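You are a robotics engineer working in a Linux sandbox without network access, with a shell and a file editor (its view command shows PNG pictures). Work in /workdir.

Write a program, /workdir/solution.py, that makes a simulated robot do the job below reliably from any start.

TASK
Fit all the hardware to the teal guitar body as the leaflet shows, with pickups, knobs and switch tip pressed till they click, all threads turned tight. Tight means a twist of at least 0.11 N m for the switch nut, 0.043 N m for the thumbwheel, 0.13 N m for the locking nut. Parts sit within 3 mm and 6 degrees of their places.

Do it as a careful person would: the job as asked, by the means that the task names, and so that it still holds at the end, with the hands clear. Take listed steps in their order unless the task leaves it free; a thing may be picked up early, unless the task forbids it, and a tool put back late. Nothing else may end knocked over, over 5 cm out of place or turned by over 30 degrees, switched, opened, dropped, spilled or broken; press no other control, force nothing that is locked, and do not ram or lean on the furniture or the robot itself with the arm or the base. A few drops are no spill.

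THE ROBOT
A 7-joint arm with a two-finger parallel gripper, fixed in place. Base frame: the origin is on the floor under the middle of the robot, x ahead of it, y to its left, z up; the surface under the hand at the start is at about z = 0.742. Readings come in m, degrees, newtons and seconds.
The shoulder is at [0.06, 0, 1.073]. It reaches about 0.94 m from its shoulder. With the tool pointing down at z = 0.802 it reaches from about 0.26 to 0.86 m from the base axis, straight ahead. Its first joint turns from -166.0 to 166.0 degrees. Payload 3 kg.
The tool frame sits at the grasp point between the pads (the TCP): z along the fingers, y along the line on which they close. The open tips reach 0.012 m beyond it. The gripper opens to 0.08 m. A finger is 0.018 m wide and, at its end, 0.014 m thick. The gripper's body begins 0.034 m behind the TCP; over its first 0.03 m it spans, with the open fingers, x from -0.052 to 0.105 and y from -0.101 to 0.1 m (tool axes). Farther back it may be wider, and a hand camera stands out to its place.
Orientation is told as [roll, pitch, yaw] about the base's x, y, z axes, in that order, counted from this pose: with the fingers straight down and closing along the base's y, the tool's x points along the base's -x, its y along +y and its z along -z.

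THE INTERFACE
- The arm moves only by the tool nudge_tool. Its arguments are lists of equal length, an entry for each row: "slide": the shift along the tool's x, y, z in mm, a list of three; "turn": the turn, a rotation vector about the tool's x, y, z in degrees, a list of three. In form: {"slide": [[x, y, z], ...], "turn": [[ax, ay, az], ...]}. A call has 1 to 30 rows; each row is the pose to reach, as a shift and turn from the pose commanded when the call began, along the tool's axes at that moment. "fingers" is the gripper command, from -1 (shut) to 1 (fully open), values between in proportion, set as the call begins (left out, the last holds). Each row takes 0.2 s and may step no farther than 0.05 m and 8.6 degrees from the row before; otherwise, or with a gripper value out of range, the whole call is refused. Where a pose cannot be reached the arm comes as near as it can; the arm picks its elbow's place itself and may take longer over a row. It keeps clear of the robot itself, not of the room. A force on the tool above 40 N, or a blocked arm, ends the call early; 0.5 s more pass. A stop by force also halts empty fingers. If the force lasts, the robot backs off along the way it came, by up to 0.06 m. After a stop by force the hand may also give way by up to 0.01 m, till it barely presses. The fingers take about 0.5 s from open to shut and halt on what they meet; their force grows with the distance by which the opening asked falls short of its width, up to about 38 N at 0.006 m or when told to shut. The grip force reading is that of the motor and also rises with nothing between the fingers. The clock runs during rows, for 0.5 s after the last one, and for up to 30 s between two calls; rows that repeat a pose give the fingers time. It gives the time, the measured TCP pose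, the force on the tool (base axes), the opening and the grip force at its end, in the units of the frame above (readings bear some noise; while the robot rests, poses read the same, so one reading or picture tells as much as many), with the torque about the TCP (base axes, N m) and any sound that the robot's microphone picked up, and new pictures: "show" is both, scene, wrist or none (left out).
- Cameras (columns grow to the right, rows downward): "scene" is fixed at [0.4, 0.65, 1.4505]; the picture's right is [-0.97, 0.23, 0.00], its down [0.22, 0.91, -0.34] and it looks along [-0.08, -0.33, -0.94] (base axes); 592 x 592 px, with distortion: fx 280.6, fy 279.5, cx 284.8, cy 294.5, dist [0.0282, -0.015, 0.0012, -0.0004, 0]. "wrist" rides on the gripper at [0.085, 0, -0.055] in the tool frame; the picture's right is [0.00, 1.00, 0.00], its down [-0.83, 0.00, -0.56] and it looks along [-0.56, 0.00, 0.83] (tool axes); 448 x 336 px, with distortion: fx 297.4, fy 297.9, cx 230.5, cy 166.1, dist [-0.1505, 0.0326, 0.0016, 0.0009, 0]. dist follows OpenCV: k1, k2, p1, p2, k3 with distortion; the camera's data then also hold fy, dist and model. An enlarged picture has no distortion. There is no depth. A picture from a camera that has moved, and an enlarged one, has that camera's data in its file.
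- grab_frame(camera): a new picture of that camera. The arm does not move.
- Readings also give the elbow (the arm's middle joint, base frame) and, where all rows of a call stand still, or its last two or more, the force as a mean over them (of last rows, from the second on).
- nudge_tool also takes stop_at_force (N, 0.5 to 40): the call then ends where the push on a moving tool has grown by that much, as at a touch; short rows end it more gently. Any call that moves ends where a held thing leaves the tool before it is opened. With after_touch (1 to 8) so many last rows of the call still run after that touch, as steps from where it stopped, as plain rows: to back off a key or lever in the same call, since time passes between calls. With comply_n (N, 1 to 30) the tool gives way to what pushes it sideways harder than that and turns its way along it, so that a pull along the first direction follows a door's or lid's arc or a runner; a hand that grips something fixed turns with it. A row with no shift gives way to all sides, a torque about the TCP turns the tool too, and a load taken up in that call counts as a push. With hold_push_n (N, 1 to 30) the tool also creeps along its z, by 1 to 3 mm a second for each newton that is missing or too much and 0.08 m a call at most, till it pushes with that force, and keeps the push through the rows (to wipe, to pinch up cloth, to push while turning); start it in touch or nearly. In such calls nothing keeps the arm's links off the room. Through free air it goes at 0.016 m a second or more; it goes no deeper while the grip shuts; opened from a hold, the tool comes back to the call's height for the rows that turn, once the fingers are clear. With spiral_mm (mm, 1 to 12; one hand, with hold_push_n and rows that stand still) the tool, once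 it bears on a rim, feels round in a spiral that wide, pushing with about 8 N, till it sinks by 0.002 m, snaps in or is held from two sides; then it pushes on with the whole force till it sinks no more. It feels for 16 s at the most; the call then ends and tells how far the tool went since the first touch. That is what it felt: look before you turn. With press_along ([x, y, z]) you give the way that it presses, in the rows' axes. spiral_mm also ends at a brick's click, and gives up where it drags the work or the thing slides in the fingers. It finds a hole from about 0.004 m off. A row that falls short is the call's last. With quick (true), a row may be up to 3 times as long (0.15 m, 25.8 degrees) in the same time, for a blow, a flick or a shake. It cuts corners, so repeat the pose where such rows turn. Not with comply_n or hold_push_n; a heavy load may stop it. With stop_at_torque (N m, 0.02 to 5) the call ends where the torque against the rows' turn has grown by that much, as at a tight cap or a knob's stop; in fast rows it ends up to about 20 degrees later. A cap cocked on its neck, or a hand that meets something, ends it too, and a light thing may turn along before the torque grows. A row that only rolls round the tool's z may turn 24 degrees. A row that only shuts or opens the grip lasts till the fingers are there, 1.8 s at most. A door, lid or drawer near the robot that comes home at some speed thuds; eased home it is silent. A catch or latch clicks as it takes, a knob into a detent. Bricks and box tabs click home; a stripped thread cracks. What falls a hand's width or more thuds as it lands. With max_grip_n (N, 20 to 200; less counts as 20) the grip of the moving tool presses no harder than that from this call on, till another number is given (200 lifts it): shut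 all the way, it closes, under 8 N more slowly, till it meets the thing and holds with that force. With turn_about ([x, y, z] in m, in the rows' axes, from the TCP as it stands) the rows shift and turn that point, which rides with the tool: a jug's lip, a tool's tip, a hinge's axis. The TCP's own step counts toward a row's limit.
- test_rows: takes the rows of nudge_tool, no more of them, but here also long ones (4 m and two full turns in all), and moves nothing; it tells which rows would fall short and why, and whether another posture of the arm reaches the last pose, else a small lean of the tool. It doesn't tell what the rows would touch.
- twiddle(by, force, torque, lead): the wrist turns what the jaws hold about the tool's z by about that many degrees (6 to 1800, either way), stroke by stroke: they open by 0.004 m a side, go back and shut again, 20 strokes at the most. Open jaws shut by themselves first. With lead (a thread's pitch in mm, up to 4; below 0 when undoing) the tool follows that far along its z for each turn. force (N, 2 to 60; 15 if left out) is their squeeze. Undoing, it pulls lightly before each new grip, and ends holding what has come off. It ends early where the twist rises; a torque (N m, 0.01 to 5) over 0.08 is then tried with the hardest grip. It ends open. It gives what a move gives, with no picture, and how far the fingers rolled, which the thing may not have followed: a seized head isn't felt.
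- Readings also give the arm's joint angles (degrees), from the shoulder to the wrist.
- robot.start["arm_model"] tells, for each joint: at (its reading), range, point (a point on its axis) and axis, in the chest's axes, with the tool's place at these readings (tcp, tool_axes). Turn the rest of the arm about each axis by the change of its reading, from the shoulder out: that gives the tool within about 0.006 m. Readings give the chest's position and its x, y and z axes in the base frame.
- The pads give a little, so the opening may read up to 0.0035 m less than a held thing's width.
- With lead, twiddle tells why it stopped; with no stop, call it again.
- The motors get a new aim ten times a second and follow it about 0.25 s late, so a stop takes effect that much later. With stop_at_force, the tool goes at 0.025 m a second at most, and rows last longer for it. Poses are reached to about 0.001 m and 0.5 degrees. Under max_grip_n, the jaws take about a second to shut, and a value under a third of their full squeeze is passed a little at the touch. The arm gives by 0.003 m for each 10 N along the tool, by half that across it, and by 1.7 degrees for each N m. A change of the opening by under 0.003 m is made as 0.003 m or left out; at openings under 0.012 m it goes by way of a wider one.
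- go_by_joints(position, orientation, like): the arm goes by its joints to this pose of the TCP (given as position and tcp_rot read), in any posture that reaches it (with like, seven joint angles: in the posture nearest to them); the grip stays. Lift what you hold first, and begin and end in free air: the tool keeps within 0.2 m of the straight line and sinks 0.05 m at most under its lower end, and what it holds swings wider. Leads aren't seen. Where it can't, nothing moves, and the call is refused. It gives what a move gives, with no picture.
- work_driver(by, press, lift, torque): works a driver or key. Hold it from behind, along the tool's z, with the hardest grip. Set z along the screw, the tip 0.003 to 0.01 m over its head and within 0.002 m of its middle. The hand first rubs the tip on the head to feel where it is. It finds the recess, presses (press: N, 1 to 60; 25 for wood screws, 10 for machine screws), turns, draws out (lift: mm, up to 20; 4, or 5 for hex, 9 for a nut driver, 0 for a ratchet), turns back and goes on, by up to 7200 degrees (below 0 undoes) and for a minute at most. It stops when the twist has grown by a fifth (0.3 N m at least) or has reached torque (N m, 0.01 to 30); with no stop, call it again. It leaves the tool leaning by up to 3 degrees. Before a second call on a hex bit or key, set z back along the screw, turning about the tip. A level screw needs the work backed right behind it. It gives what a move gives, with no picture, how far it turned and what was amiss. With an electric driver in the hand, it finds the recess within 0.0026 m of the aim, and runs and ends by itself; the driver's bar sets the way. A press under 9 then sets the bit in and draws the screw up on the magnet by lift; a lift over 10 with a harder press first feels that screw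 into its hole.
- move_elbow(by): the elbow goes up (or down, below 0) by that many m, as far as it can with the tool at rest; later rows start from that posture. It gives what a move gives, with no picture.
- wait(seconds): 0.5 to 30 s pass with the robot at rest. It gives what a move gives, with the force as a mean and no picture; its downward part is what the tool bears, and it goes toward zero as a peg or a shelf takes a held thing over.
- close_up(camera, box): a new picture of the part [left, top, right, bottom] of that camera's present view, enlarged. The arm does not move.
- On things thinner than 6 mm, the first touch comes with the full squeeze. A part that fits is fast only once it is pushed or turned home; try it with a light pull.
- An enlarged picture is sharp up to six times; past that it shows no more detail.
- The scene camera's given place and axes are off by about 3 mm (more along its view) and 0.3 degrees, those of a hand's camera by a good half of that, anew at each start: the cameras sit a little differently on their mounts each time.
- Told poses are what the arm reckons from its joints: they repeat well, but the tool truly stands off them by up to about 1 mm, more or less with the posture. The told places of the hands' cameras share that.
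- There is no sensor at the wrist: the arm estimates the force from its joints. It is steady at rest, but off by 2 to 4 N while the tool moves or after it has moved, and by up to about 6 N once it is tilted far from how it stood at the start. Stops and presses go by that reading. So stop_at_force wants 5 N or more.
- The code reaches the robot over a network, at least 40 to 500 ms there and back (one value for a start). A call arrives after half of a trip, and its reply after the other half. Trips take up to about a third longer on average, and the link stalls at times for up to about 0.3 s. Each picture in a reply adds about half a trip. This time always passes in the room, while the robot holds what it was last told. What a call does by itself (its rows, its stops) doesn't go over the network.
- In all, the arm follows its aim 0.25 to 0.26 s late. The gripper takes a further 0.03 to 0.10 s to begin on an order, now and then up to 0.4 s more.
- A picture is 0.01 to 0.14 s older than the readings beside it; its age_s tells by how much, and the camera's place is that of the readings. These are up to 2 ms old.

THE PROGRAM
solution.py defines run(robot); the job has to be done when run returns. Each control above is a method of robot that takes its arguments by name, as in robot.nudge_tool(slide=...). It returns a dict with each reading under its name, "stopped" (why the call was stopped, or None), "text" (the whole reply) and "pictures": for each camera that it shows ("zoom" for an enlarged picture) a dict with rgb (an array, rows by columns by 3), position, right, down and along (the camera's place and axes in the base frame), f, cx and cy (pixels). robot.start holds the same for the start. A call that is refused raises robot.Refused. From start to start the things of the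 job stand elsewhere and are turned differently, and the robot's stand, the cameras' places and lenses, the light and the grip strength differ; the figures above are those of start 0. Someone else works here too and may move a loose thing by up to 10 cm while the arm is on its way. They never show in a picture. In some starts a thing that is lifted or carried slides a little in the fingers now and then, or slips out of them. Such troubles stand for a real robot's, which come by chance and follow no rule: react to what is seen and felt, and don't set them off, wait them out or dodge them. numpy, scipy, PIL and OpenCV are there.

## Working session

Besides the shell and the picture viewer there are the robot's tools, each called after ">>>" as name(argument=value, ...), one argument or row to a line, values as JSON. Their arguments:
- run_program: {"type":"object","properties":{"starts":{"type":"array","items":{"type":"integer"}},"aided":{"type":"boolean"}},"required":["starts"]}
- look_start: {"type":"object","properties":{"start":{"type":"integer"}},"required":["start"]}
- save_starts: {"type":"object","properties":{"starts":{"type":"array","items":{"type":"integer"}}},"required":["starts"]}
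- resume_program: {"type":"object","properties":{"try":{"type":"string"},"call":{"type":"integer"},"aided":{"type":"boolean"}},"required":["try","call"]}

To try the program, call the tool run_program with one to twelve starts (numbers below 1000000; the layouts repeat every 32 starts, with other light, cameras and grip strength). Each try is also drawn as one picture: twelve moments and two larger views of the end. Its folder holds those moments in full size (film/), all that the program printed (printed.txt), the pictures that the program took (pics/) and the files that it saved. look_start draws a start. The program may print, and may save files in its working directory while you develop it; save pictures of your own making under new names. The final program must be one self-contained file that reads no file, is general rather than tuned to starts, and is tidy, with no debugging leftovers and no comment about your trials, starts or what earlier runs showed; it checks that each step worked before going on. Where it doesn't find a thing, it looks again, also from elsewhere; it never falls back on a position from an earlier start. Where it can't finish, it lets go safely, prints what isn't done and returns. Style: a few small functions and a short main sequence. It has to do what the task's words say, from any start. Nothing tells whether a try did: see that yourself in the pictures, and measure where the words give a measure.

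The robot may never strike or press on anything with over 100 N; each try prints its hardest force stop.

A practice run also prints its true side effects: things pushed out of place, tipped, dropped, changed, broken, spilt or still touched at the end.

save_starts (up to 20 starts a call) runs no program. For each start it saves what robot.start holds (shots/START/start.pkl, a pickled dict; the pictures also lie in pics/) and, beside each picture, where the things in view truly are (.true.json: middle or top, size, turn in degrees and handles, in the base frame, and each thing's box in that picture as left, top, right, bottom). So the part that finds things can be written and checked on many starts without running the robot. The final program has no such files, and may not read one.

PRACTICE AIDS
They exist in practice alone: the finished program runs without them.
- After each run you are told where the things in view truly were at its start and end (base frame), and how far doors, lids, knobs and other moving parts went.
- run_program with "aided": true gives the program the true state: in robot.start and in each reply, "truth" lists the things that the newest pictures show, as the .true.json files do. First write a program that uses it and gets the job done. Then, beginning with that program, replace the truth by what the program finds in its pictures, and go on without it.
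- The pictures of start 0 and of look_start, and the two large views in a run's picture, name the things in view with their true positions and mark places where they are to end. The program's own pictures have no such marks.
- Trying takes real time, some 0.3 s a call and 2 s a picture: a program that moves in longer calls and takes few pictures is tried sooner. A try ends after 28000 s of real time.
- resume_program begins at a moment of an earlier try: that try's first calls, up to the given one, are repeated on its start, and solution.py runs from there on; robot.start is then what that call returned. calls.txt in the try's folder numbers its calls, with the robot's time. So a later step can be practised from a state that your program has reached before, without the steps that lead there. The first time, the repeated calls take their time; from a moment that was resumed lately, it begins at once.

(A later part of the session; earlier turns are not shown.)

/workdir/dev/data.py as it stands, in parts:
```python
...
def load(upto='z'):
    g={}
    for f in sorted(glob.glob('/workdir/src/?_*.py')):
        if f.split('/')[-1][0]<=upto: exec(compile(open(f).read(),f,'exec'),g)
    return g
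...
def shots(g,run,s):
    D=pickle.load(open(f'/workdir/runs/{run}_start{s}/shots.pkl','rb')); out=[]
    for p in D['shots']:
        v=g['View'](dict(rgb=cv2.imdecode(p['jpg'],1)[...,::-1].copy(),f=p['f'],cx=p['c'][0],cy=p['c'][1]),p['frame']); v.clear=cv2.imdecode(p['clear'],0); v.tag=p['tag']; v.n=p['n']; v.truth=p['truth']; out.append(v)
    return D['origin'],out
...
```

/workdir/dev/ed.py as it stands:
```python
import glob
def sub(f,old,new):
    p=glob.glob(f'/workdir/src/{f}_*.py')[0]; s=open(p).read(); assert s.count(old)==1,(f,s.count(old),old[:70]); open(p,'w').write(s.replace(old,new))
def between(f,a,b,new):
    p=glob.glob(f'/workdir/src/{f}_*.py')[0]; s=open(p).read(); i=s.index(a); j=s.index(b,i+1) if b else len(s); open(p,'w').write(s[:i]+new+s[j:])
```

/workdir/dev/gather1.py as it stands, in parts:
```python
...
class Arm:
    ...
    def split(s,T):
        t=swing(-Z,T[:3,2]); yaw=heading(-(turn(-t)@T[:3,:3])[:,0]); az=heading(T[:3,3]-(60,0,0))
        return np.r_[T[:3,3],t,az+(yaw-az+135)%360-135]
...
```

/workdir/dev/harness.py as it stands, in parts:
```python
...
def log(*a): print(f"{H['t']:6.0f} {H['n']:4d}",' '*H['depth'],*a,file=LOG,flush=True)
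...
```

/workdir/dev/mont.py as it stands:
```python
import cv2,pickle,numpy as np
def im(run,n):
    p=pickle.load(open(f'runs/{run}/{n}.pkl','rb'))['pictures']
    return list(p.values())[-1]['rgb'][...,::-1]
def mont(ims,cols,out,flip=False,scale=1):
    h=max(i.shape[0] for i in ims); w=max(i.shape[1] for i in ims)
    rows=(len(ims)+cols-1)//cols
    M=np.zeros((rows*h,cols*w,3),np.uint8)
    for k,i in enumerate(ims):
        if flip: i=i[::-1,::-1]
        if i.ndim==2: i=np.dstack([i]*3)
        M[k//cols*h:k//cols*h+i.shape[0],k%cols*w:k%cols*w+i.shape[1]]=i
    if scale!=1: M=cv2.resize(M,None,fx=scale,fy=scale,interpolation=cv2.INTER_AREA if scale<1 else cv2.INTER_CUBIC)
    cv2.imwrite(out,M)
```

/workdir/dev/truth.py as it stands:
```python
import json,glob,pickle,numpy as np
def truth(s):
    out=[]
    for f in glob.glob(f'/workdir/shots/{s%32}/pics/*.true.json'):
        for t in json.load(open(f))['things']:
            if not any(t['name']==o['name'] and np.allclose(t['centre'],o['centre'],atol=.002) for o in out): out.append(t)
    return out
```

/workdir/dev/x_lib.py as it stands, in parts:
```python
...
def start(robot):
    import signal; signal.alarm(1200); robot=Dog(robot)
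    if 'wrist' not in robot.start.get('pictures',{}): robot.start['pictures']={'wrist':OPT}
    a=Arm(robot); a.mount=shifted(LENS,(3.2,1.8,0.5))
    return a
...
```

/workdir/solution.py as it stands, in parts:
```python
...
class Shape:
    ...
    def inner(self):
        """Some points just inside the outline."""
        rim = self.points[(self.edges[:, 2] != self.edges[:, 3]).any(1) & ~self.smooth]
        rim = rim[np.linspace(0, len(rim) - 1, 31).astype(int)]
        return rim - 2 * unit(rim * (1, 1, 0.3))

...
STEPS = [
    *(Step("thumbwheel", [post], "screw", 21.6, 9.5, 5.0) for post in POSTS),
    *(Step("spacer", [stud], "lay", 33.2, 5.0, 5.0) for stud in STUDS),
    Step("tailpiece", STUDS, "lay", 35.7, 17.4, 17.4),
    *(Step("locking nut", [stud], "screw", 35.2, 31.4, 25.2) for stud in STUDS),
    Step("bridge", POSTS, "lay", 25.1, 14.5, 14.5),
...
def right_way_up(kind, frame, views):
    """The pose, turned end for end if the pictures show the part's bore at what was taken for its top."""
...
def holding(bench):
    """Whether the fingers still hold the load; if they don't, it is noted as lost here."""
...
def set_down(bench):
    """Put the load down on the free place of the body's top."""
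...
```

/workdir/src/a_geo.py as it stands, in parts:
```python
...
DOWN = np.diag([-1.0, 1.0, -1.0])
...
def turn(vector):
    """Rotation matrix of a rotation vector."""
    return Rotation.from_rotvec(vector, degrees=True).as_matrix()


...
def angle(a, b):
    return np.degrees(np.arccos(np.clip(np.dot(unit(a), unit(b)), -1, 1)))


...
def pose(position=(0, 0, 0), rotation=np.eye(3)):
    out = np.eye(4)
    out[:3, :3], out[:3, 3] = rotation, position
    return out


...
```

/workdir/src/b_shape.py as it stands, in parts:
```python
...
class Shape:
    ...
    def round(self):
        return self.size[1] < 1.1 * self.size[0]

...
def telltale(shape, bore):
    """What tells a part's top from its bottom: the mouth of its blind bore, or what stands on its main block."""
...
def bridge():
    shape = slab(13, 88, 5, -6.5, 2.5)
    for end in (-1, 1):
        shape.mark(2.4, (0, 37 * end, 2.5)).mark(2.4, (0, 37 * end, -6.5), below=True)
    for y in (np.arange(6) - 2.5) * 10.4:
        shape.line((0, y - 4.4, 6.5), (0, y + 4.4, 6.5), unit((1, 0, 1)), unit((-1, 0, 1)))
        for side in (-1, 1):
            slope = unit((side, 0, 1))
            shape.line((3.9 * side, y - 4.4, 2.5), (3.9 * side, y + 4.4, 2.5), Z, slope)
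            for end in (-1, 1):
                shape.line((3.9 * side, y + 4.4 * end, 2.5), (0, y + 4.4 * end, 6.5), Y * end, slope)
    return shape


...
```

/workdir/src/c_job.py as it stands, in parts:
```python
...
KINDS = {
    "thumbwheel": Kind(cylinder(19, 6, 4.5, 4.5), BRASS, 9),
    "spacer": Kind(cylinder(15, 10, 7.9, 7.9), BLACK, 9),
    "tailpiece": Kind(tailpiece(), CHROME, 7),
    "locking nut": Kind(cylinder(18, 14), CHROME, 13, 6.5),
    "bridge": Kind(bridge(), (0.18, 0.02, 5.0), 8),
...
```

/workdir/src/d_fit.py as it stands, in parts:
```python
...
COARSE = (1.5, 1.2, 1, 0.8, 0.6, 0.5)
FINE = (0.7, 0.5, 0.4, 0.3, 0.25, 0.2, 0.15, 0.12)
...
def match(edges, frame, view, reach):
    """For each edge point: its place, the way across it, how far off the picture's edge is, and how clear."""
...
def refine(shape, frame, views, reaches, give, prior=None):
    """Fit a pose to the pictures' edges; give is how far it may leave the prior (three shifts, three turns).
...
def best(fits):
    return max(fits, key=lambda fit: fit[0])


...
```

```bash
cd /workdir; cat dev/data.py dev/t13.py dev/dry.py
```

```text
import pickle,sys,cv2,glob,numpy as np
sys.path.insert(0,'/workdir/dev')
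from truth import truth
from mont import mont
np.set_printoptions(precision=2,suppress=True,linewidth=200)
def load(upto='z'):
    g={}
    for f in sorted(glob.glob('/workdir/src/?_*.py')):
        if f.split('/')[-1][0]<=upto: exec(compile(open(f).read(),f,'exec'),g)
    return g
def old_survey(g,s,run='015'):
    D=pickle.load(open(f'/workdir/runs/{run}_start{s}/data.pkl','rb')); body=D['body']; body[2,3]=784; back=g['inverse'](body); grid=g['grid']
    def un(p):
        tool=back@p['tool']; scr=[g['apply'](tool,grid((-10,10),np.array([39,70])*sd,(13,-37))) for sd in (-1,1)]
        scr+=[np.r_[grid(np.linspace(x0,x1,9),[164,322],[-44]),grid(np.linspace(x0,x1,9),[322],[243]),grid(np.linspace(x0,x1,9),[243],[100])] for x0,x1 in ((-213,213),(-720,-437))]
        return g['View'](dict(rgb=cv2.imdecode(p['png'],1),f=p['f'],cx=p['c'][0],cy=p['c'][1]),back@p['frame'],scr)
    return body,[[[un(p) for p in gr] for gr in G] for c,G in D['patches']]
NAMES={'small pickup ring':'small ring','large pickup ring':'large ring','switch washer':'washer'}
def true_parts(g,s,body):
    return [(NAMES.get(t['name'],t['name']),g['apply'](g['inverse'](body),np.array(t['centre'])*1000),t['tilt'],t['yaw']-g['heading'](body[:3,0])) for t in truth(s)]
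def shots(g,run,s):
    D=pickle.load(open(f'/workdir/runs/{run}_start{s}/shots.pkl','rb')); out=[]
    for p in D['shots']:
        v=g['View'](dict(rgb=cv2.imdecode(p['jpg'],1)[...,::-1].copy(),f=p['f'],cx=p['c'][0],cy=p['c'][1]),p['frame']); v.clear=cv2.imdecode(p['clear'],0); v.tag=p['tag']; v.n=p['n']; v.truth=p['truth']; out.append(v)
    return D['origin'],out
def surveys(V):
    S={}
    for v in V:
        t=[t for t in v.tag if t[0]=='survey']
        if t: S.setdefault(t[0][1:],[]).append(v)
    return [(k[0],np.array(k[1].strip('[]').split(),float),[vs[i:i+4] for i in range(0,len(vs),4)]) for k,vs in S.items()]
def ortho(g,views,centre,half,z,res=.5):
    ax=np.arange(-half,half,res); G=np.stack(np.meshgrid(centre[0]+ax,centre[1]-ax),-1); G=np.dstack([G,np.full(G.shape[:2],z)]); I=np.zeros(G.shape,np.uint8)
    for v in views:
        px=v.project(G)[0]; m=g['lookup'](v.clear,px)>0; I[m]=g['lookup'](v.rgb,px)[m][:,::-1]
    return I
# planner on the true layouts
import time,types
from data import *
g=load(); globals().update(g)
B=pickle.load(open('/workdir/dev/bodies.pkl','rb'))
def fake(s):
    st=pickle.load(open(f'/workdir/shots/{s}/start.pkl','rb')); b=Bench(types.SimpleNamespace(start=st)); body=B[s].copy(); body[2,3]=784; b.arm.rebase(body); return b,body
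def layout(s):
    b,body=fake(s)
    for n,p,tilt,yaw in true_parts(g,s,body):
        if n in KINDS: b.loose.append(Part(n,pose(p,turn(Z*yaw)@turn(Y*tilt if KINDS[n].shape.round or tilt>20 else X*0)),1))
    order=[st.name for st in STEPS]; b.loose.sort(key=lambda p:order.index(p.name)); return b
if __name__=='__main__':
  for s in map(int,sys.argv[1:]):
    b=layout(s); out=[]
    for part in list(b.loose):
        t=time.time()
        try: tool,op=plan_grasp(b,part)
        except Trouble: out.append(f'{part.name} FAIL'); continue
        t=time.time()-t; G=inverse(tool)@part.frame; hand=apply(tool,np.r_[PALM,finger_points(op-9,op)]); d=b.relief(part).depths(hand)
        h=Part(part.name,in_fingers(part,tool),1); b.loose.remove(part)
        mis=np.linalg.norm(turn_vector(h.frame[:3,:3].T@G[:3,:3]))
        if d[1]>0.5 or t>3 or mis>13 or angle(tool[:3,2],-Z)>35 or (not held_plainly(h) and 'ring' in part.name): out.append(f'{part.name}({part.tilt:.0f}) L{angle(tool[:3,2],-Z):.0f} H{angle(G[:3,2],-Z):.0f} m{mis:.0f} x{G[0,3]:.0f} w{op:.0f} d{d.round()[:2]} {t:.0f}s')
    if out: print(s,*out,sep='; ')
# kinematic stand-in: exercises the motion code with perception replaced by the truth
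from t13 import *
import os
os.makedirs('/tmp/dry',exist_ok=True); os.chdir('/tmp/dry')
s=int(sys.argv[1]); L=layout(s); st=pickle.load(open(f'/workdir/shots/{s}/start.pkl','rb')); body=L.arm.origin
class Fake:
    Refused=ValueError
    def __init__(f): f.start=st; f.T=body@L.arm.tool; f.w=80; f.j=st['joint angles'][6]; f.t=0; f.jr=[0,0]
    def reply(f,**k):
        return dict(dict(position=f.T[:3,3]/1000,tcp_rot=Rotation.from_matrix(f.T[:3,:3]@DOWN).as_euler('xyz',degrees=True),grip_width=f.w/1000,stopped=None,text='',time_s=f.t,ft_force=[0,0,0],**{'joint angles':[0]*6+[f.j]}),**k)
    def nudge_tool(f,slide,turn,fingers=None,stop_at_force=None,**kw):
        assert 1<=len(slide)<=30,len(slide); T0=f.T; prev=np.eye(4); extra={}
        for a,b in zip(slide,turn):
            T=pose(a,g['turn'](b)); d=inverse(prev)@T; tv=turn_vector(d[:3,:3]); prev=T
            assert np.linalg.norm(d[:3,3])<=50,d[:3,3]; assert np.linalg.norm(tv)<=(24 if np.linalg.norm(tv[:2])<.05 else 8.6),tv
            N=T0@T; f.j+=tv[2]+wrapped(heading(N[:3,3]-(60,0,0))-heading(f.T[:3,3]-(60,0,0))); f.T=N; f.t+=.2; f.jr=[min(f.jr[0],f.j),max(f.jr[1],f.j)]
        f.t+=.5
        if fingers is not None: f.w=(fingers+1)*40
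        if fingers==-1 and f.part: f.w=np.ptp(apply(in_fingers(f.part,inverse(body)@f.T),f.part.shape.points)[:,1])-1
        if stop_at_force in (20,30): extra['heard']='snap'
        return f.reply(**extra)
    def twiddle(f,**k): f.t+=20; return f.reply(stopped='torque asked')
    def close_up(f,camera,box):
        C=f.T@LENS; return dict(pictures=dict(zoom=dict(rgb=np.zeros((336,448,3),np.uint8),f=900,cx=224,cy=168,right=C[:3,0],down=C[:3,1],along=C[:3,2])))
F=Fake(); F.part=None
def fb(b): b.arm.rebase(body); b.loose=L.loose; [b.seats.__setitem__(x,pose(x.spot)) for q in STEPS for x in q.seats]; b.loose+=[Part(n,pose((250+40*k,-120,-36)),1) for k,n in enumerate((b.missing()-collections.Counter(p.name for p in b.loose)).elements())]
def insp(b,p): g['close_views'](b,p.shape,p.frame,12); F.part=p; return True
def ml(b): b.arm.shoot_hand(b.load.shape.box(b.load.frame,6))
g.update(find_body=fb,inspect=insp,measure_load=ml,survey=lambda b,c:g['photograph'](b,[np.array([[*c,-30.]])],385,24,4))
exec(open('/workdir/dev/harness.py').read(),g); g['H'].update(supports=[],support=0,close=[]); g['run'](F); print(F.jr)
```

View /workdir/start0/pics/000_scene.png

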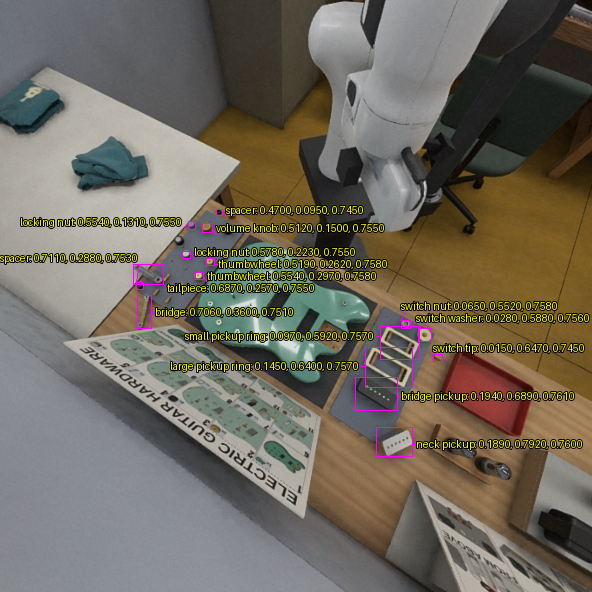

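```bash
cd /workdir/dev; python3 - <<'E'
from ed import *
sub('b','''(0, y + 4.4 * end, 6.5), Y * end, slope)
    return shape''','''(0, y + 4.4 * end, 6.5), Y * end, slope)
    shape.blocks.append((pose(), np.array([0, 29.2]), 1.2, 2.5, 6.5))
    return shape''')
E
time python3 t13.py 1 12 30 2>&1 | cut -c1-400
cat > t17.py <<'E'
# right_way_up evidence on the stored inspect views
from data import *
import re
g=load(); globals().update(g)
for s in map(int,sys.argv[2:]):
    D=pickle.load(open(f'/workdir/runs/{sys.argv[1]}_start{s}/shots.pkl','rb')); print(s,D.keys(),len(D['shots']))
    break
E
python3 t17.py 016 2; grep -n "inspect" ../runs/016_start2/log.txt | cut -c1-220 | head -30
```

```text
1; neck pickup(0) L40 H40 m0 x0 w75 d[  0. 573.] 1s; small ring(0) L0 H0 m0 x0 w50 d[0. 1.] 0s
12; tailpiece(0) L12 H12 m27 x-28 w32 d[3. 3.] 1s; bridge pickup(0) L40 H40 m0 x0 w42 d[0. 0.] 0s; small ring(0) L0 H0 m0 x0 w50 d[0. 5.] 0s
30; bridge pickup(0) L18 H18 m18 x-0 w43 d[0. 0.] 0s; neck pickup(0) L40 H40 m0 x0 w37 d[0. 0.] 0s; tone knob(37) L37 H0 m0 x-0 w31 d[0. 0.] 0s
2 dict_keys(['shots', 'origin']) 192
16:   134   95   inspect -> thumbwheel True score 0.49 [0.67, 0.67, 0.5] [241.2  35.7 -23.8] tilt 0 yaw -17 [thumbwheel err [-0.3 -0.1  0.5] tilt 0 yaw 0]
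25:   260  136   inspect -> thumbwheel True score 0.42 [0.59, 0.59, 0.48, 0.33, 0.44, 0.45] [65.9 36.5  7.2] tilt 0 yaw 4 [thumbwheel err [-0.3 -0.7  0.5] tilt 0 yaw -81]
30:   273  144   inspect -> thumbwheel True score 0.49 [0.66, 0.66, 0.5] [241.2 -14.4 -24.1] tilt 0 yaw -56 [thumbwheel err [-0.3 -0.7  0.2] tilt 0 yaw 0]
39:   444  185   inspect -> thumbwheel True score 0.44 [0.6, 0.59, 0.59, 0.42, 0.45, 0.44] [ 65.7 -38.5   6.7] tilt 0 yaw -2 [thumbwheel err [-0.5 -0.7  0.1] tilt 0 yaw 69]
44:   457  193   inspect -> spacer True score 0.61 [0.74, 0.74, 0.62] [292.8   7.1 -30. ] tilt 0 yaw -20 [spacer err [-0.3  0.2 -0.7] tilt 0 yaw 147]
49:   486  209   inspect -> spacer True score 0.46 [0.58, 0.58, 0.58, 0.47, 0.47] [114.8  39.6   5.7] tilt 0 yaw -4 [spacer err [-0.8 -0.4 -1. ] tilt 0 yaw 160]
54:   507  218   inspect -> spacer True score 0.58 [0.74, 0.74, 0.58] [347.   43.1 -30.1] tilt 1 yaw 8 [spacer err [-0.6  0.2 -0.8] tilt 0 yaw -55]
59:   526  222   inspect -> tailpiece True score 0.48 [0.55, 0.24, 0.32, 0.49, 0.49, 0.28] [322.2 194.6 -34.9] tilt 2 yaw 87 [tailpiece err [-0.6 -0.3  0.5] tilt 0 yaw -93]
67:   573  252   inspect -> tailpiece True score 0.59 [0.65, 0.65, 0.6] [321.5 199.5 -27.7] tilt 9 yaw 85 [tailpiece err [-0.5 -1.8  7.6] tilt 171 yaw 85]
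72:   601  268   inspect -> tailpiece True score 0.46 [0.49, 0.32, 0.32, 0.46, 0.46, 0.31] [114.7  -1.9  16.6] tilt 5 yaw -0 [tailpiece err [-0.2 -1.6  6. ] tilt 177 yaw 0]
80:   662  314   inspect -> locking nut True score 0.44 [0.37, 0.24, 0.44, 0.09, 0.0, 0.86] [375.1 126.1 -33.7] tilt 90 yaw -90 [locking nut err [ 0.7 -0.3  0.6] tilt 90 yaw 91]
85:   680  320   inspect -> locking nut True score 0.45 [0.58, 0.45, 0.44, 0.13, 0.85, 0.0] [374.8 126.3 -33.4] tilt 90 yaw -90 [locking nut err [ 0.4 -0.1  1. ] tilt 90 yaw 91]
90:   693  324   inspect -> bridge True score 0.60 [0.66, 0.66, 0.6] [353.1  26.4 -27.3] tilt 11 yaw 81 [bridge err [-0.8 -0.2 -1. ] tilt 11 yaw -99]
93:   718  334   inspect -> bridge True score 0.59 [0.65, 0.65, 0.6] [353.3  26.2 -27.3] tilt 11 yaw 81 [bridge err [-0.6 -0.5 -1. ] tilt 11 yaw -99]
97:   748  343   inspect -> bridge True score 0.59 [0.65, 0.65, 0.6] [353.   26.2 -27.2] tilt 11 yaw 81 [bridge err [-0.9 -0.4 -0.9] tilt 11 yaw -99]
100:   772  353   inspect -> bridge True score 0.54 [0.19, 0.64, 0.33, 0.12, 0.56, 0.26] [352.2  24.4 -28.2] tilt 1 yaw 87 [bridge err [ 0.4 -0.2  0.2] tilt 0 yaw -93]
103:   798  363   inspect -> bridge True score 0.53 [0.58, 0.33, 0.33, 0.53, 0.53, 0.24] [352.1  24.4 -28.3] tilt 0 yaw 87 [bridge err [ 0.3 -0.2  0.1] tilt 0 yaw -93]
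106:   824  373   inspect -> bridge True score 0.53 [0.58, 0.58, 0.33, 0.53, 0.53, 0.24] [352.1  24.4 -28.2] tilt 0 yaw 87 [bridge err [ 0.3 -0.2  0.1] tilt 0 yaw -93]
109:   853  383   inspect -> bridge True score 0.53 [0.59, 0.28, 0.33, 0.53, 0.53, 0.4] [352.   24.2 -28.4] tilt 0 yaw 87 [bridge err [ 0.2 -0.4 -0. ] tilt 0 yaw -93]
113:   883  391   inspect -> bridge True score 0.53 [0.59, 0.59, 0.24, 0.53, 0.53, 0.25] [352.   24.4 -28.3] tilt 0 yaw 87 [bridge err [ 0.2 -0.2  0. ] tilt 0 yaw -93]
116:   909  401   inspect -> bridge True score 0.53 [0.59, 0.27, 0.33, 0.53, 0.53, 0.36] [351.9  24.3 -28.5] tilt 0 yaw 87 [bridge err [ 0.1 -0.2 -0.1] tilt 0 yaw -93]
122:   944  416   inspect -> bridge True score 0.51 [0.6, 0.37, 0.33, 0.54, 0.54, 0.26] [  73.1 -100.     7.5] tilt 1 yaw -90 [bridge err [-0.9 -0.7 -0.1] tilt 0 yaw 90]
133:   990  447   inspect -> bridge True score 0.59 [0.65, 0.65, 0.6] [65.9 -1.1 15.7] tilt 1 yaw -0 [bridge err [-0.9 -0.8  0.1] tilt 0 yaw -180]
real	0m8.105s
user	0m8.105s
sys	0m0.196s
```

```bash
cd /workdir/dev; cat > t17.py <<'E'
# right_way_up evidence on the stored inspect views
from data import *
import re
g=load(); globals().update(g)
for s in sys.argv[2:]:
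    o,V=shots(g,sys.argv[1],s); out=[]
    for l in open(f'/workdir/runs/{sys.argv[1]}_start{s}/log.txt'):
        m=re.match(r' *\d+ +(\d+) +inspect -> (.*?) True score (\S+) \[.*?\] \[(.*?)\] tilt (\d+) yaw (\S+) \[(.*)\]',l)
        if not m or KINDS[m[2]].shape.round or 'ring' in m[2]: continue
        n=int(m[1]); vs=[v for v in V if v.n<=n]; key=[t for t in vs[-1].tag if t[0]=='inspect'][0]; vs=[v for v in vs if key in v.tag]
        k=KINDS[m[2]]; p=np.array(m[4].split(),float); t=float(m[5])
        fits=[refine(k.shape,pose(p,turn(Z*float(m[6]))@turn(ax*sg*t)),vs,COARSE[2:]+FINE,(3,3,3,10,10,10)) for ax in (X,Y) for sg in (1,-1)]
        sup,fr=best(fits); sign=telltale(k.shape,0); mid=sum(k.shape.blocks[0][3:])/2; ev=[]
        for way in (fr,fr@pose(2*Z*mid,DOWN)):
            facing=[v for v in vs if angle(v.eye-way[:3,3],way[:3,2])<77]
            ev.append(round(refine(sign,way,facing,(0.4,0.3,0.25),(.3,.3,.3,.1,.1,.1))[0],2) if facing else None)
        tt=re.search(r'tilt (\d+)',m[7]); out.append(f"{m[2][:8]} t{t:.0f}/{tt and tt[1]} {sup:.2f} {ev}")
    print(s,*out,sep=' | ')
E
python3 t17.py 016 0 1 2 13 14 30 33 4 5 6 9 | cut -c1-900
```

```text
0 | tailpiec t9/9 0.50 [0.39, None] | tailpiec t1/0 0.57 [0.35, None] | tailpiec t1/0 0.53 [0.37, None] | bridge t6/6 0.60 [0.39, None] | bridge t0/0 0.66 [0.51, None] | bridge t0/0 0.65 [0.53, None]
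1 | tailpiec t3/0 0.54 [0.37, None] | tailpiec t7/7 0.47 [0.26, None] | tailpiec t7/7 0.48 [0.22, None] | tailpiec t7/6 0.44 [0.22, None] | tailpiec t7/6 0.43 [0.19, None] | tailpiec t7/6 0.45 [0.24, None] | tailpiec t7/6 0.42 [0.18, None] | tailpiec t3/0 0.47 [0.27, None] | tailpiec t7/7 0.45 [0.22, None] | tailpiec t7/7 0.45 [0.22, None] | tailpiec t7/6 0.45 [0.22, None] | bridge t90/90 0.03 [0.01, 0.02] | bridge t90/90 0.03 [0.07, None] | bridge t90/90 0.07 [0.06, 0.03] | bridge t90/90 0.51 [0.64, 0.28] | bridge t89/90 0.50 [0.62, 0.27] | bridge t87/90 0.46 [0.62, 0.25] | bridge t88/90 0.45 [0.63, 0.24] | bridge t88/90 0.42 [0.6, 0.24] | bridge t88/90 0.14 [0.28, 0.04] | bridge t88/90 0.13 [0.3, 0.03]
2 | tailpiec t2/0 0.49 [0.34, None] | tailpiec t9/171 0.59 [0.04, None] | tailpiec t5/177 0.46 [0.04, None] | bridge t11/11 0.60 [0.39, None] | bridge t11/11 0.59 [0.37, None] | bridge t11/11 0.59 [0.33, None] | bridge t1/0 0.55 [0.41, None] | bridge t0/0 0.53 [0.41, None] | bridge t0/0 0.53 [0.42, None] | bridge t0/0 0.53 [0.41, None] | bridge t0/0 0.53 [0.41, None] | bridge t0/0 0.53 [0.41, None] | bridge t1/0 0.53 [0.4, None] | bridge t1/0 0.59 [0.47, None]
13 | bridge p t0/0 0.69 [0.6, None] | bridge p t0/0 0.62 [0.57, None] | neck pic t0/0 0.55 [0.43, None] | neck pic t0/0 0.57 [0.43, None] | neck pic t0/0 0.50 [0.46, None]
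14 | bridge p t0/0 0.72 [0.66, None] | bridge p t0/0 0.75 [0.6, None] | bridge p t0/0 0.73 [0.59, None] | neck pic t0/0 0.59 [0.43, None] | neck pic t0/0 0.50 [0.49, None]
30 | bridge p t0/0 0.75 [0.59, None] | bridge p t0/0 0.73 [0.53, None] | bridge p t0/0 0.61 [0.56, None] | neck pic t7/7 0.55 [0.49, None] | neck pic t0/0 0.55 [0.47, None] | neck pic t14/14 0.50 [0.39, None] | neck pic t14/14 0.50 [0.46, None] | neck pic t14/14 0.51 [0.48, None]
33
4 | bridge p t0/0 0.69 [0.57, None] | bridge p t0/0 0.69 [0.57, None] | bridge p t0/0 0.73 [0.57, None] | bridge p t0/0 0.61 [0.58, None] | neck pic t16/None 0.32 [0.2, None] | neck pic t16/None 0.32 [0.2, None] | neck pic t16/None 0.32 [0.2, None] | neck pic t16/None 0.32 [0.19, None] | neck pic t15/None 0.32 [0.2, None] | neck pic t15/None 0.32 [0.2, None] | neck pic t15/None 0.32 [0.19, None] | neck pic t15/None 0.32 [0.21, None] | neck pic t15/None 0.33 [0.2, None] | neck pic t15/None 0.32 [0.2, None]
5 | bridge p t0/0 0.70 [0.53, None] | bridge p t0/0 0.73 [0.58, None] | bridge p t0/0 0.60 [0.58, None] | neck pic t0/0 0.54 [0.41, None] | neck pic t0/0 0.57 [0.45, None] | neck pic t0/0 0.50 [0.47, None]
6 | bridge p t8/8 0.69 [0.43, None] | bridge p t0/0 0.74 [0.6, None] | bridge p t92/None 0.03 [None, 0.02] | neck pic t13/13 0.54 [0.37, None] | neck pic t95/None 0.34 [None, 0.0] | neck pic t94/None 0.26 [None, 0.02] | neck pic t85/None 0.24 [0.03, None] | neck pic t90/None 0.23 [0.01, 0.01] | neck pic t88/None 0.25 [0.01, 0.0] | neck pic t84/18 0.28 [0.2, 0.05]
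9
```

```bash
cd /workdir/dev; python3 - <<'E'
from ed import *
between('d','def right_way_up','\n\n','''def right_way_up(kind, frame, views):
    """The pose, turned over if the pictures show the part's underside at what was taken for its top."""
    sign, middle = telltale(kind.shape, kind.bore), sum(kind.shape.blocks[0][3:]) / 2

    def evidence(way):
        if not len(sign.edges):
            return way[2, 2]
        facing = [view for view in views if angle(view.eye - way[:3, 3], way[:3, 2] * (-1 if kind.bore else 1)) < 77]
        support = refine(sign, way, facing, (0.4, 0.3, 0.25), (0.3, 0.3, 0.3, 0.1, 0.1, 0.1))[0]
        return support - (0.3 if kind.bore else 0.12) if facing else 0

    return max(frame, frame @ pose(2 * Z * middle, DOWN), key=evidence)
''')
E
cat > build.py <<'E'
# build.py [plan]  plan: python dict start -> step indices (default: all); 'final' writes the bare program
import sys,glob
src=''.join(open(f).read() for f in sorted(glob.glob('/workdir/src/?_*.py')))
if sys.argv[1:2]!=['final']:
    plan={k:list(v) for k,v in (eval(sys.argv[1]) if len(sys.argv)>1 else {}).items()}
    src+=open('/workdir/dev/harness.py').read()+f'''
def SETUP(robot):
    plan={plan}; m=re.search(r'start(\\d+)',os.getcwd()); H['start']=int(m[1]) if m else -1
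    keep=plan.get(H['start'],plan.get('*',list(range(19))))
    log('steps',keep); ALL=list(STEPS); done=[ALL[k] for k in keep]; inner=assemble
    def some(b,s):
        if not any(s is d for d in done): return
        try: inner(b,s)
        except Trouble:
            if holding(b): set_down(b)
    globals()['assemble']=some
'''
    if len(sys.argv)>2: src+=open(sys.argv[2]).read()
open('/workdir/solution.py','w').write(src); compile(src,'s','exec'); print(len(src.splitlines()),'lines')
E
sed -i "s/'joint angles':\[0\]\*6+\[f.j\]/'joint angles':[0]*6+[f.j]/" dry.py; time python3 dry.py 1; tail -5 /tmp/dry/log.txt | cut -c1-200; grep -c . /tmp/dry/log.txt; grep -n "TROUBLE\|MISSED\|Error" /tmp/dry/log.txt | head; sed -n 1,60p truth.py
```

```text
All the hardware is fitted.
real 25 cpu 26 robot 1178 calls 647
[np.float64(-185.54746807744797), np.float64(108.93013221494124)]
  1168  640   heard snap
  1168  640   press -> None tool [154.8  85.8  -5.7] w 24.0 part at [154.8  85.8 -15.7] tilt 0 yaw -0
  1175  646   inspect -> tone knob True score 1.00 [] [154.8  85.8  10.8] tilt 0 yaw 0 [no truth]
  1175  646   finish -> True
  1175  646  assemble -> cpu 26 real 25
254
import json,glob,pickle,numpy as np
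def truth(s):
    out=[]
    for f in glob.glob(f'/workdir/shots/{s%32}/pics/*.true.json'):
        for t in json.load(open(f))['things']:
            if not any(t['name']==o['name'] and np.allclose(t['centre'],o['centre'],atol=.002) for o in out): out.append(t)
    return outTraceback (most recent call last):
  File "<stdin>", line 2, in <module>
  File "/workdir/dev/ed.py", line 5, in between
    p=glob.glob(f'/workdir/src/{f}_*.py')[0]; s=open(p).read(); i=s.index(a); j=s.index(b,i+1) if b else len(s); open(p,'w').write(s[:i]+new+s[j:])
                                                                                ~~~~~~~^^^^^^^
ValueError: substring not found

real	0m25.672s
user	0m25.522s
sys	0m0.316s
```

```bash
cd /workdir/dev; python3 - <<'E'
from ed import *
between('d','def right_way_up',None,'''def right_way_up(kind, frame, views):
    """The pose, turned over if the pictures show the part's underside at what was taken for its top."""
    sign, middle = telltale(kind.shape, kind.bore), sum(kind.shape.blocks[0][3:]) / 2

    def evidence(way):
        if not len(sign.edges):
            return way[2, 2]
        facing = [view for view in views if angle(view.eye - way[:3, 3], way[:3, 2] * (-1 if kind.bore else 1)) < 77]
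        support = refine(sign, way, facing, (0.4, 0.3, 0.25), (0.3, 0.3, 0.3, 0.1, 0.1, 0.1))[0]
        return support - (0.3 if kind.bore else 0.12) if facing else 0

    return max(frame, frame @ pose(2 * Z * middle, DOWN), key=evidence)
''')
E
python3 - <<'E'
import pickle
st=pickle.load(open('/workdir/shots/0/start.pkl','rb')); print(st['arm_model']['range'])
E
python3 build.py "{1:[7,14],12:[7,4],30:[7,14],7:[14,5,6],21:[8,9],17:[8,9,10],'*':[12,13,14]}"
```

```text
[[-164.0, 164.0], [-99.0, 99.0], [-164.0, 164.0], [6.0, 174.0], [-164.0, 164.0], [-33.0, 179.0], [-209.0, 119.0]]
1552 lines
```

>>> run_program(
  starts=[1,12,30,7,21,23],
  aided=true,
)

```text
start 1: the program ran to its end; ended at 937 s after 426 calls; force stops 0; side effects: none; picture: runs/017_start1/film.png
truly, at the start (base frame, m): small pickup ring middle [0.133, 0.583, 0.757], turned 44.0 degrees; large pickup ring middle [0.182, 0.63, 0.757], turned 44.0 degrees; switch washer middle [0.064, 0.581, 0.756], turned -46.0 degrees; bridge middle [0.552, 0.026, 0.746], turned -157.0 degrees; tailpiece middle [0.622, 0.226, 0.762], turned 45.0 degrees; spacer middle [0.72, 0.31, 0.745], turned 83.0 degrees; spacer middle [0.677, 0.169, 0.745], turned -117.0 degrees; neck pickup middle [0.338, 0.739, 0.758], turned -13.0 degrees; bridge pickup middle [0.232, 0.679, 0.761], turned 44.0 degrees; switch nut middle [0.1, 0.543, 0.758], turned -46.0 degrees; switch tip middle [0.137, 0.704, 0.748], turned 156.0 degrees; thumbwheel middle [0.554, 0.226, 0.758], turned -45.0 degrees; locking nut middle [0.753, 0.341, 0.747], turned 138.0 degrees; thumbwheel middle [0.519, 0.191, 0.758], turned -45.0 degrees; locking nut middle [0.621, 0.133, 0.755], turned -128.0 degrees;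 volume knob middle [0.52, 0.125, 0.755], turned 114.0 degrees
truly, at the end (base frame, m): small pickup ring middle [0.133, 0.583, 0.757], turned 44.0 degrees; large pickup ring middle [0.182, 0.63, 0.757], turned 44.0 degrees; switch washer middle [0.064, 0.581, 0.756], turned -46.0 degrees; bridge middle [0.352, 0.265, 0.79], turned -138.0 degrees; tailpiece middle [0.622, 0.226, 0.762], turned 45.0 degrees; spacer middle [0.72, 0.31, 0.745], turned 83.0 degrees; spacer middle [0.677, 0.169, 0.745], turned -117.0 degrees; neck pickup middle [0.338, 0.739, 0.758], turned -13.0 degrees; bridge pickup middle [0.232, 0.679, 0.761], turned 44.0 degrees; switch nut middle [0.1, 0.543, 0.758], turned -46.0 degrees; switch tip middle [0.331, 0.253, 0.789], turned 60.0 degrees; thumbwheel middle [0.554, 0.226, 0.758], turned -45.0 degrees; locking nut middle [0.753, 0.341, 0.747], turned 138.0 degrees; thumbwheel middle [0.519, 0.191, 0.758], turned -45.0 degrees; locking nut middle [0.621, 0.133, 0.755], turned -127.0 degrees; volume knob middle [0.52, 0.125, 0.755], turned 114.0 degrees
All the hardware is fitted.
real 1135 cpu 277 robot 937 calls 426

start 12: the program ran to its end; ended at 384 s after 290 calls; force stops 2, the hardest at 45 N; side effects: none; picture: runs/017_start12/film.png
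truly, at the start (base frame, m): small pickup ring middle [0.051, 0.622, 0.757], turned 47.0 degrees; large pickup ring middle [0.097, 0.671, 0.757], turned 47.0 degrees; switch washer middle [-0.018, 0.616, 0.756], turned -43.0 degrees; bridge middle [0.609, 0.359, 0.754], turned -82.0 degrees; tailpiece middle [0.702, 0.435, 0.747], turned 93.0 degrees; neck pickup middle [0.189, 0.769, 0.761], turned 47.0 degrees; bridge pickup middle [0.284, 0.83, 0.753], turned 120.0 degrees; switch nut middle [0.02, 0.581, 0.758], turned -43.0 degrees; switch tip middle [0.15, 0.717, 0.753], turned -178.0 degrees; thumbwheel middle [0.519, 0.332, 0.758], turned -45.0 degrees; locking nut middle [0.587, 0.264, 0.755], turned -45.0 degrees; thumbwheel middle [0.484, 0.297, 0.758], turned -45.0 degrees; locking nut middle [0.494, 0.245, 0.755], turned 44.0 degrees; volume knob middle [0.452, 0.095, 0.747], turned 145.0 degrees; tone knob middle [0.388, 0.163, 0.747], turned -24.0 degrees; volume knob middle [0.486, 0.153, 0.755], turned -100.0 degrees
truly, at the end (base frame, m): bridge middle [0.609, 0.359, 0.754], turned -82.0 degrees; tailpiece middle [0.52, 0.405, 0.749], turned 133.0 degrees; neck pickup middle [0.185, 0.773, 0.761], turned 40.0 degrees; bridge pickup middle [0.274, 0.846, 0.753], turned 108.0 degrees; locking nut middle [0.587, 0.264, 0.755], turned -45.0 degrees; locking nut middle [0.494, 0.245, 0.755], turned 44.0 degrees; volume knob middle [0.452, 0.095, 0.747], turned 145.0 degrees; tone knob middle [0.388, 0.163, 0.747], turned -24.0 degrees; volume knob middle [0.486, 0.153, 0.755], turned -100.0 degrees; tone knob middle [0.429, 0.203, 0.755], turned -139.0 degrees; leaflet middle [0.213, 0.372, 0.825], turned 22.0 degrees; guitar body middle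 [0.219, 0.427, 0.777], turned -68.0 degrees; parts board middle [0.528, 0.274, 0.749], turned -45.0 degrees; parts board middle [0.091, 0.695, 0.749], turned -50.0 degrees
All the hardware is fitted.
real 557 cpu 89 robot 384 calls 290

start 30: the program ran to its end; ended at 477 s after 309 calls; force stops 0; side effects: none; picture: runs/017_start30/film.png
truly, at the start (base frame, m): small pickup ring middle [0.026, 0.592, 0.757], turned 45.0 degrees; large pickup ring middle [0.074, 0.64, 0.757], turned 45.0 degrees; switch washer middle [-0.042, 0.588, 0.756], turned -45.0 degrees; bridge middle [0.666, 0.284, 0.746], turned 152.0 degrees; tailpiece middle [0.581, 0.199, 0.753], turned 10.0 degrees; neck pickup middle [0.094, 0.802, 0.757], turned -129.0 degrees; bridge pickup middle [0.227, 0.806, 0.753], turned 35.0 degrees; locking nut middle [0.511, 0.252, 0.755], turned -102.0 degrees; locking nut middle [0.47, 0.194, 0.755], turned -24.0 degrees; volume knob middle [0.506, 0.165, 0.755], turned 96.0 degrees; tone knob middle [0.432, 0.165, 0.755], turned -177.0 degrees; volume knob middle [0.431, 0.095, 0.755], turned -99.0 degrees; tone knob middle [0.48, 0.119, 0.753], turned -67.0 degrees; parts board middle [0.083, 0.648, 0.749], turned -45.0 degrees; guitar body middle [0.289, 0.444, 0.777], turned -45.0 degrees; leaflet middle [0.462, 0.618, 0.882], turned -45.0 degrees
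truly, at the end (base frame, m): small pickup ring middle [0.026, 0.592, 0.757], turned 45.0 degrees; large pickup ring middle [0.074, 0.64, 0.757], turned 45.0 degrees; switch washer middle [-0.042, 0.588, 0.756], turned -45.0 degrees; bridge middle [0.287, 0.339, 0.79], turned 45.0 degrees; tailpiece middle [0.581, 0.199, 0.753], turned 10.0 degrees; neck pickup middle [0.094, 0.802, 0.757], turned -129.0 degrees; bridge pickup middle [0.227, 0.806, 0.753], turned 35.0 degrees; switch tip middle [0.135, 0.472, 0.808], turned -164.0 degrees; thumbwheel middle [0.484, 0.297, 0.758], turned -45.0 degrees; locking nut middle [0.511, 0.252, 0.755], turned -102.0 degrees; thumbwheel middle [0.448, 0.262, 0.758], turned -45.0 degrees; locking nut middle [0.47, 0.194, 0.755], turned -24.0 degrees; volume knob middle [0.506, 0.165, 0.755], turned 96.0 degrees; tone knob middle [0.432, 0.165, 0.755], turned -177.0 degrees; volume knob middle [0.431, 0.095, 0.755], turned -99.0 degrees; tone knob middle [0.48, 0.119, 0.753], turned -68.0 degrees
All the hardware is fitted.
real 585 cpu 33 robot 477 calls 309

start 7: the program ran to its end; ended at 1051 s after 316 calls; force stops 0; side effects: none; picture: runs/017_start7/film.png
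truly, at the start (base frame, m): small pickup ring middle [0.132, 0.592, 0.757], turned 46.0 degrees; large pickup ring middle [0.18, 0.641, 0.757], turned 46.0 degrees; switch washer middle [0.064, 0.588, 0.756], turned -44.0 degrees; bridge middle [0.755, 0.33, 0.754], turned 10.0 degrees; tailpiece middle [0.693, 0.297, 0.762], turned 45.0 degrees; spacer middle [0.484, 0.126, 0.745], turned -159.0 degrees; spacer middle [0.694, 0.182, 0.745], turned -65.0 degrees; neck pickup middle [0.347, 0.813, 0.753], turned -43.0 degrees; bridge pickup middle [0.265, 0.676, 0.761], turned -11.0 degrees; switch nut middle [0.101, 0.552, 0.758], turned -44.0 degrees; switch tip middle [0.367, 0.771, 0.745], turned -34.0 degrees; thumbwheel middle [0.625, 0.297, 0.758], turned -45.0 degrees; locking nut middle [0.654, 0.276, 0.755], turned 116.0 degrees; thumbwheel middle [0.59, 0.262, 0.758], turned -45.0 degrees; locking nut middle [0.653, 0.139, 0.749], turned -138.0 degrees; volume knob middle [0.64, 0.214, 0.755], turned -40.0 degrees
truly, at the end (base frame, m): small pickup ring middle [0.132, 0.592, 0.757], turned 46.0 degrees; large pickup ring middle [0.18, 0.641, 0.757], turned 46.0 degrees; switch washer middle [0.064, 0.588, 0.756], turned -44.0 degrees; bridge middle [0.755, 0.33, 0.754], turned 10.0 degrees; tailpiece middle [0.693, 0.297, 0.762], turned 45.0 degrees; neck pickup middle [0.347, 0.813, 0.753], turned -43.0 degrees; bridge pickup middle [0.265, 0.676, 0.761], turned -11.0 degrees; switch nut middle [0.101, 0.552, 0.758], turned -44.0 degrees; switch tip middle [0.277, 0.471, 0.808], turned -39.0 degrees; thumbwheel middle [0.625, 0.297, 0.758], turned -45.0 degrees; locking nut middle [0.54, 0.389, 0.809], turned 155.0 degrees; thumbwheel middle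 [0.59, 0.262, 0.758], turned -45.0 degrees; locking nut middle [0.482, 0.331, 0.809], turned -106.0 degrees; volume knob middle [0.64, 0.214, 0.755], turned -40.0 degrees; tone knob middle [0.589, 0.082, 0.752], turned 152.0 degrees; volume knob middle [0.585, 0.19, 0.755], turned 8.0 degrees
All the hardware is fitted.
real 1326 cpu 37 robot 1051 calls 316

start 21: the program ran to its end; ended at 291 s after 181 calls; force stops 0; side effects: none; picture: runs/017_start21/film.png
truly, at the start (base frame, m): small pickup ring middle [0.537, 0.4, 0.757], turned 0.0 degrees; large pickup ring middle [0.605, 0.4, 0.757], turned 0.0 degrees; switch washer middle [0.486, 0.446, 0.756], turned -90.0 degrees; bridge middle [0.828, -0.216, 0.746], turned 82.0 degrees; tailpiece middle [0.617, -0.269, 0.747], turned 86.0 degrees; spacer middle [0.855, -0.156, 0.745], turned -71.0 degrees; spacer middle [0.462, -0.262, 0.745], turned -37.0 degrees; neck pickup middle [0.68, 0.4, 0.761], turned 29.0 degrees; bridge pickup middle [0.843, 0.394, 0.753], turned 177.0 degrees; switch nut middle [0.486, 0.394, 0.758], turned -90.0 degrees; switch tip middle [0.647, 0.507, 0.745], turned -34.0 degrees; thumbwheel middle [0.652, -0.132, 0.758], turned -90.0 degrees; locking nut middle [0.515, -0.26, 0.747], turned 14.0 degrees; thumbwheel middle [0.602, -0.132, 0.758], turned -90.0 degrees; locking nut middle [0.571, -0.176, 0.755], turned 73.0 degrees; volume knob middle [0.633, -0.185, 0.755], turned 102.0 degrees
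truly, at the end (base frame, m): small pickup ring middle [0.537, 0.4, 0.757], turned 0.0 degrees; large pickup ring middle [0.605, 0.4, 0.757], turned 0.0 degrees; bridge middle [0.828, -0.216, 0.746], turned 82.0 degrees; tailpiece middle [0.617, -0.269, 0.747], turned 86.0 degrees; spacer middle [0.855, -0.156, 0.745], turned -71.0 degrees; spacer middle [0.462, -0.262, 0.745], turned -37.0 degrees; neck pickup middle [0.617, 0.184, 0.781], turned 90.0 degrees; bridge pickup middle [0.843, 0.394, 0.753], turned 177.0 degrees; thumbwheel middle [0.652, -0.132, 0.758], turned -90.0 degrees; locking nut middle [0.515, -0.26, 0.747], turned 14.0 degrees; thumbwheel middle [0.602, -0.132, 0.758], turned -90.0 degrees; locking nut middle [0.571, -0.176, 0.755], turned 73.0 degrees; volume knob middle [0.633, -0.185, 0.755], turned 102.0 degrees; tone knob middle [0.494, -0.216, 0.755], turned 1.0 degrees; volume knob middle [0.436, -0.172, 0.747], turned -78.0 degrees; tone knob middle [0.494, -0.166, 0.755], turned -113.0 degrees
All the hardware is fitted.
real 362 cpu 40 robot 291 calls 181

start 23: the program ran to its end; ended at 387 s after 209 calls; force stops 0; side effects: none; picture: runs/017_start23/film.png
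truly, at the start (base frame, m): small pickup ring middle [0.127, 0.579, 0.757], turned 44.0 degrees; large pickup ring middle [0.176, 0.626, 0.757], turned 44.0 degrees; bridge middle [0.744, 0.336, 0.75], turned 136.0 degrees; tailpiece middle [0.658, 0.262, 0.762], turned 45.0 degrees; spacer middle [0.481, 0.078, 0.745], turned 175.0 degrees; neck pickup middle [0.358, 0.776, 0.753], turned 131.0 degrees; bridge pickup middle [0.227, 0.675, 0.761], turned 44.0 degrees; switch nut middle [0.094, 0.54, 0.758], turned -46.0 degrees; switch tip middle [0.108, 0.449, 0.745], turned -22.0 degrees; locking nut middle [0.518, 0.119, 0.755], turned 46.0 degrees; locking nut middle [0.728, 0.24, 0.755], turned 43.0 degrees; volume knob middle [0.615, 0.101, 0.752], turned -154.0 degrees; tone knob middle [0.573, 0.069, 0.753], turned 16.0 degrees; volume knob middle [0.518, 0.038, 0.747], turned -22.0 degrees; tone knob middle [0.573, 0.162, 0.755], turned -144.0 degrees; parts board middle [0.185, 0.635, 0.749], turned -46.0 degrees
truly, at the end (base frame, m): small pickup ring middle [0.127, 0.579, 0.757], turned 44.0 degrees; large pickup ring middle [0.176, 0.626, 0.757], turned 44.0 degrees; switch washer middle [0.241, 0.436, 0.785], turned 127.0 degrees; bridge middle [0.744, 0.336, 0.75], turned 136.0 degrees; tailpiece middle [0.658, 0.262, 0.762], turned 45.0 degrees; neck pickup middle [0.358, 0.776, 0.753], turned 131.0 degrees; bridge pickup middle [0.227, 0.675, 0.761], turned 44.0 degrees; switch nut middle [0.241, 0.435, 0.789], turned -57.0 degrees; switch tip middle [0.241, 0.435, 0.811], turned -81.0 degrees; thumbwheel middle [0.59, 0.262, 0.758], turned -45.0 degrees; thumbwheel middle [0.554, 0.226, 0.758], turned -45.0 degrees; locking nut middle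 [0.728, 0.24, 0.755], turned 43.0 degrees; volume knob middle [0.615, 0.101, 0.752], turned -154.0 degrees; tone knob middle [0.573, 0.069, 0.753], turned 16.0 degrees; volume knob middle [0.518, 0.038, 0.747], turned -22.0 degrees; tone knob middle [0.573, 0.162, 0.755], turned -144.0 degrees
All the hardware is fitted.
real 535 cpu 29 robot 387 calls 209
```

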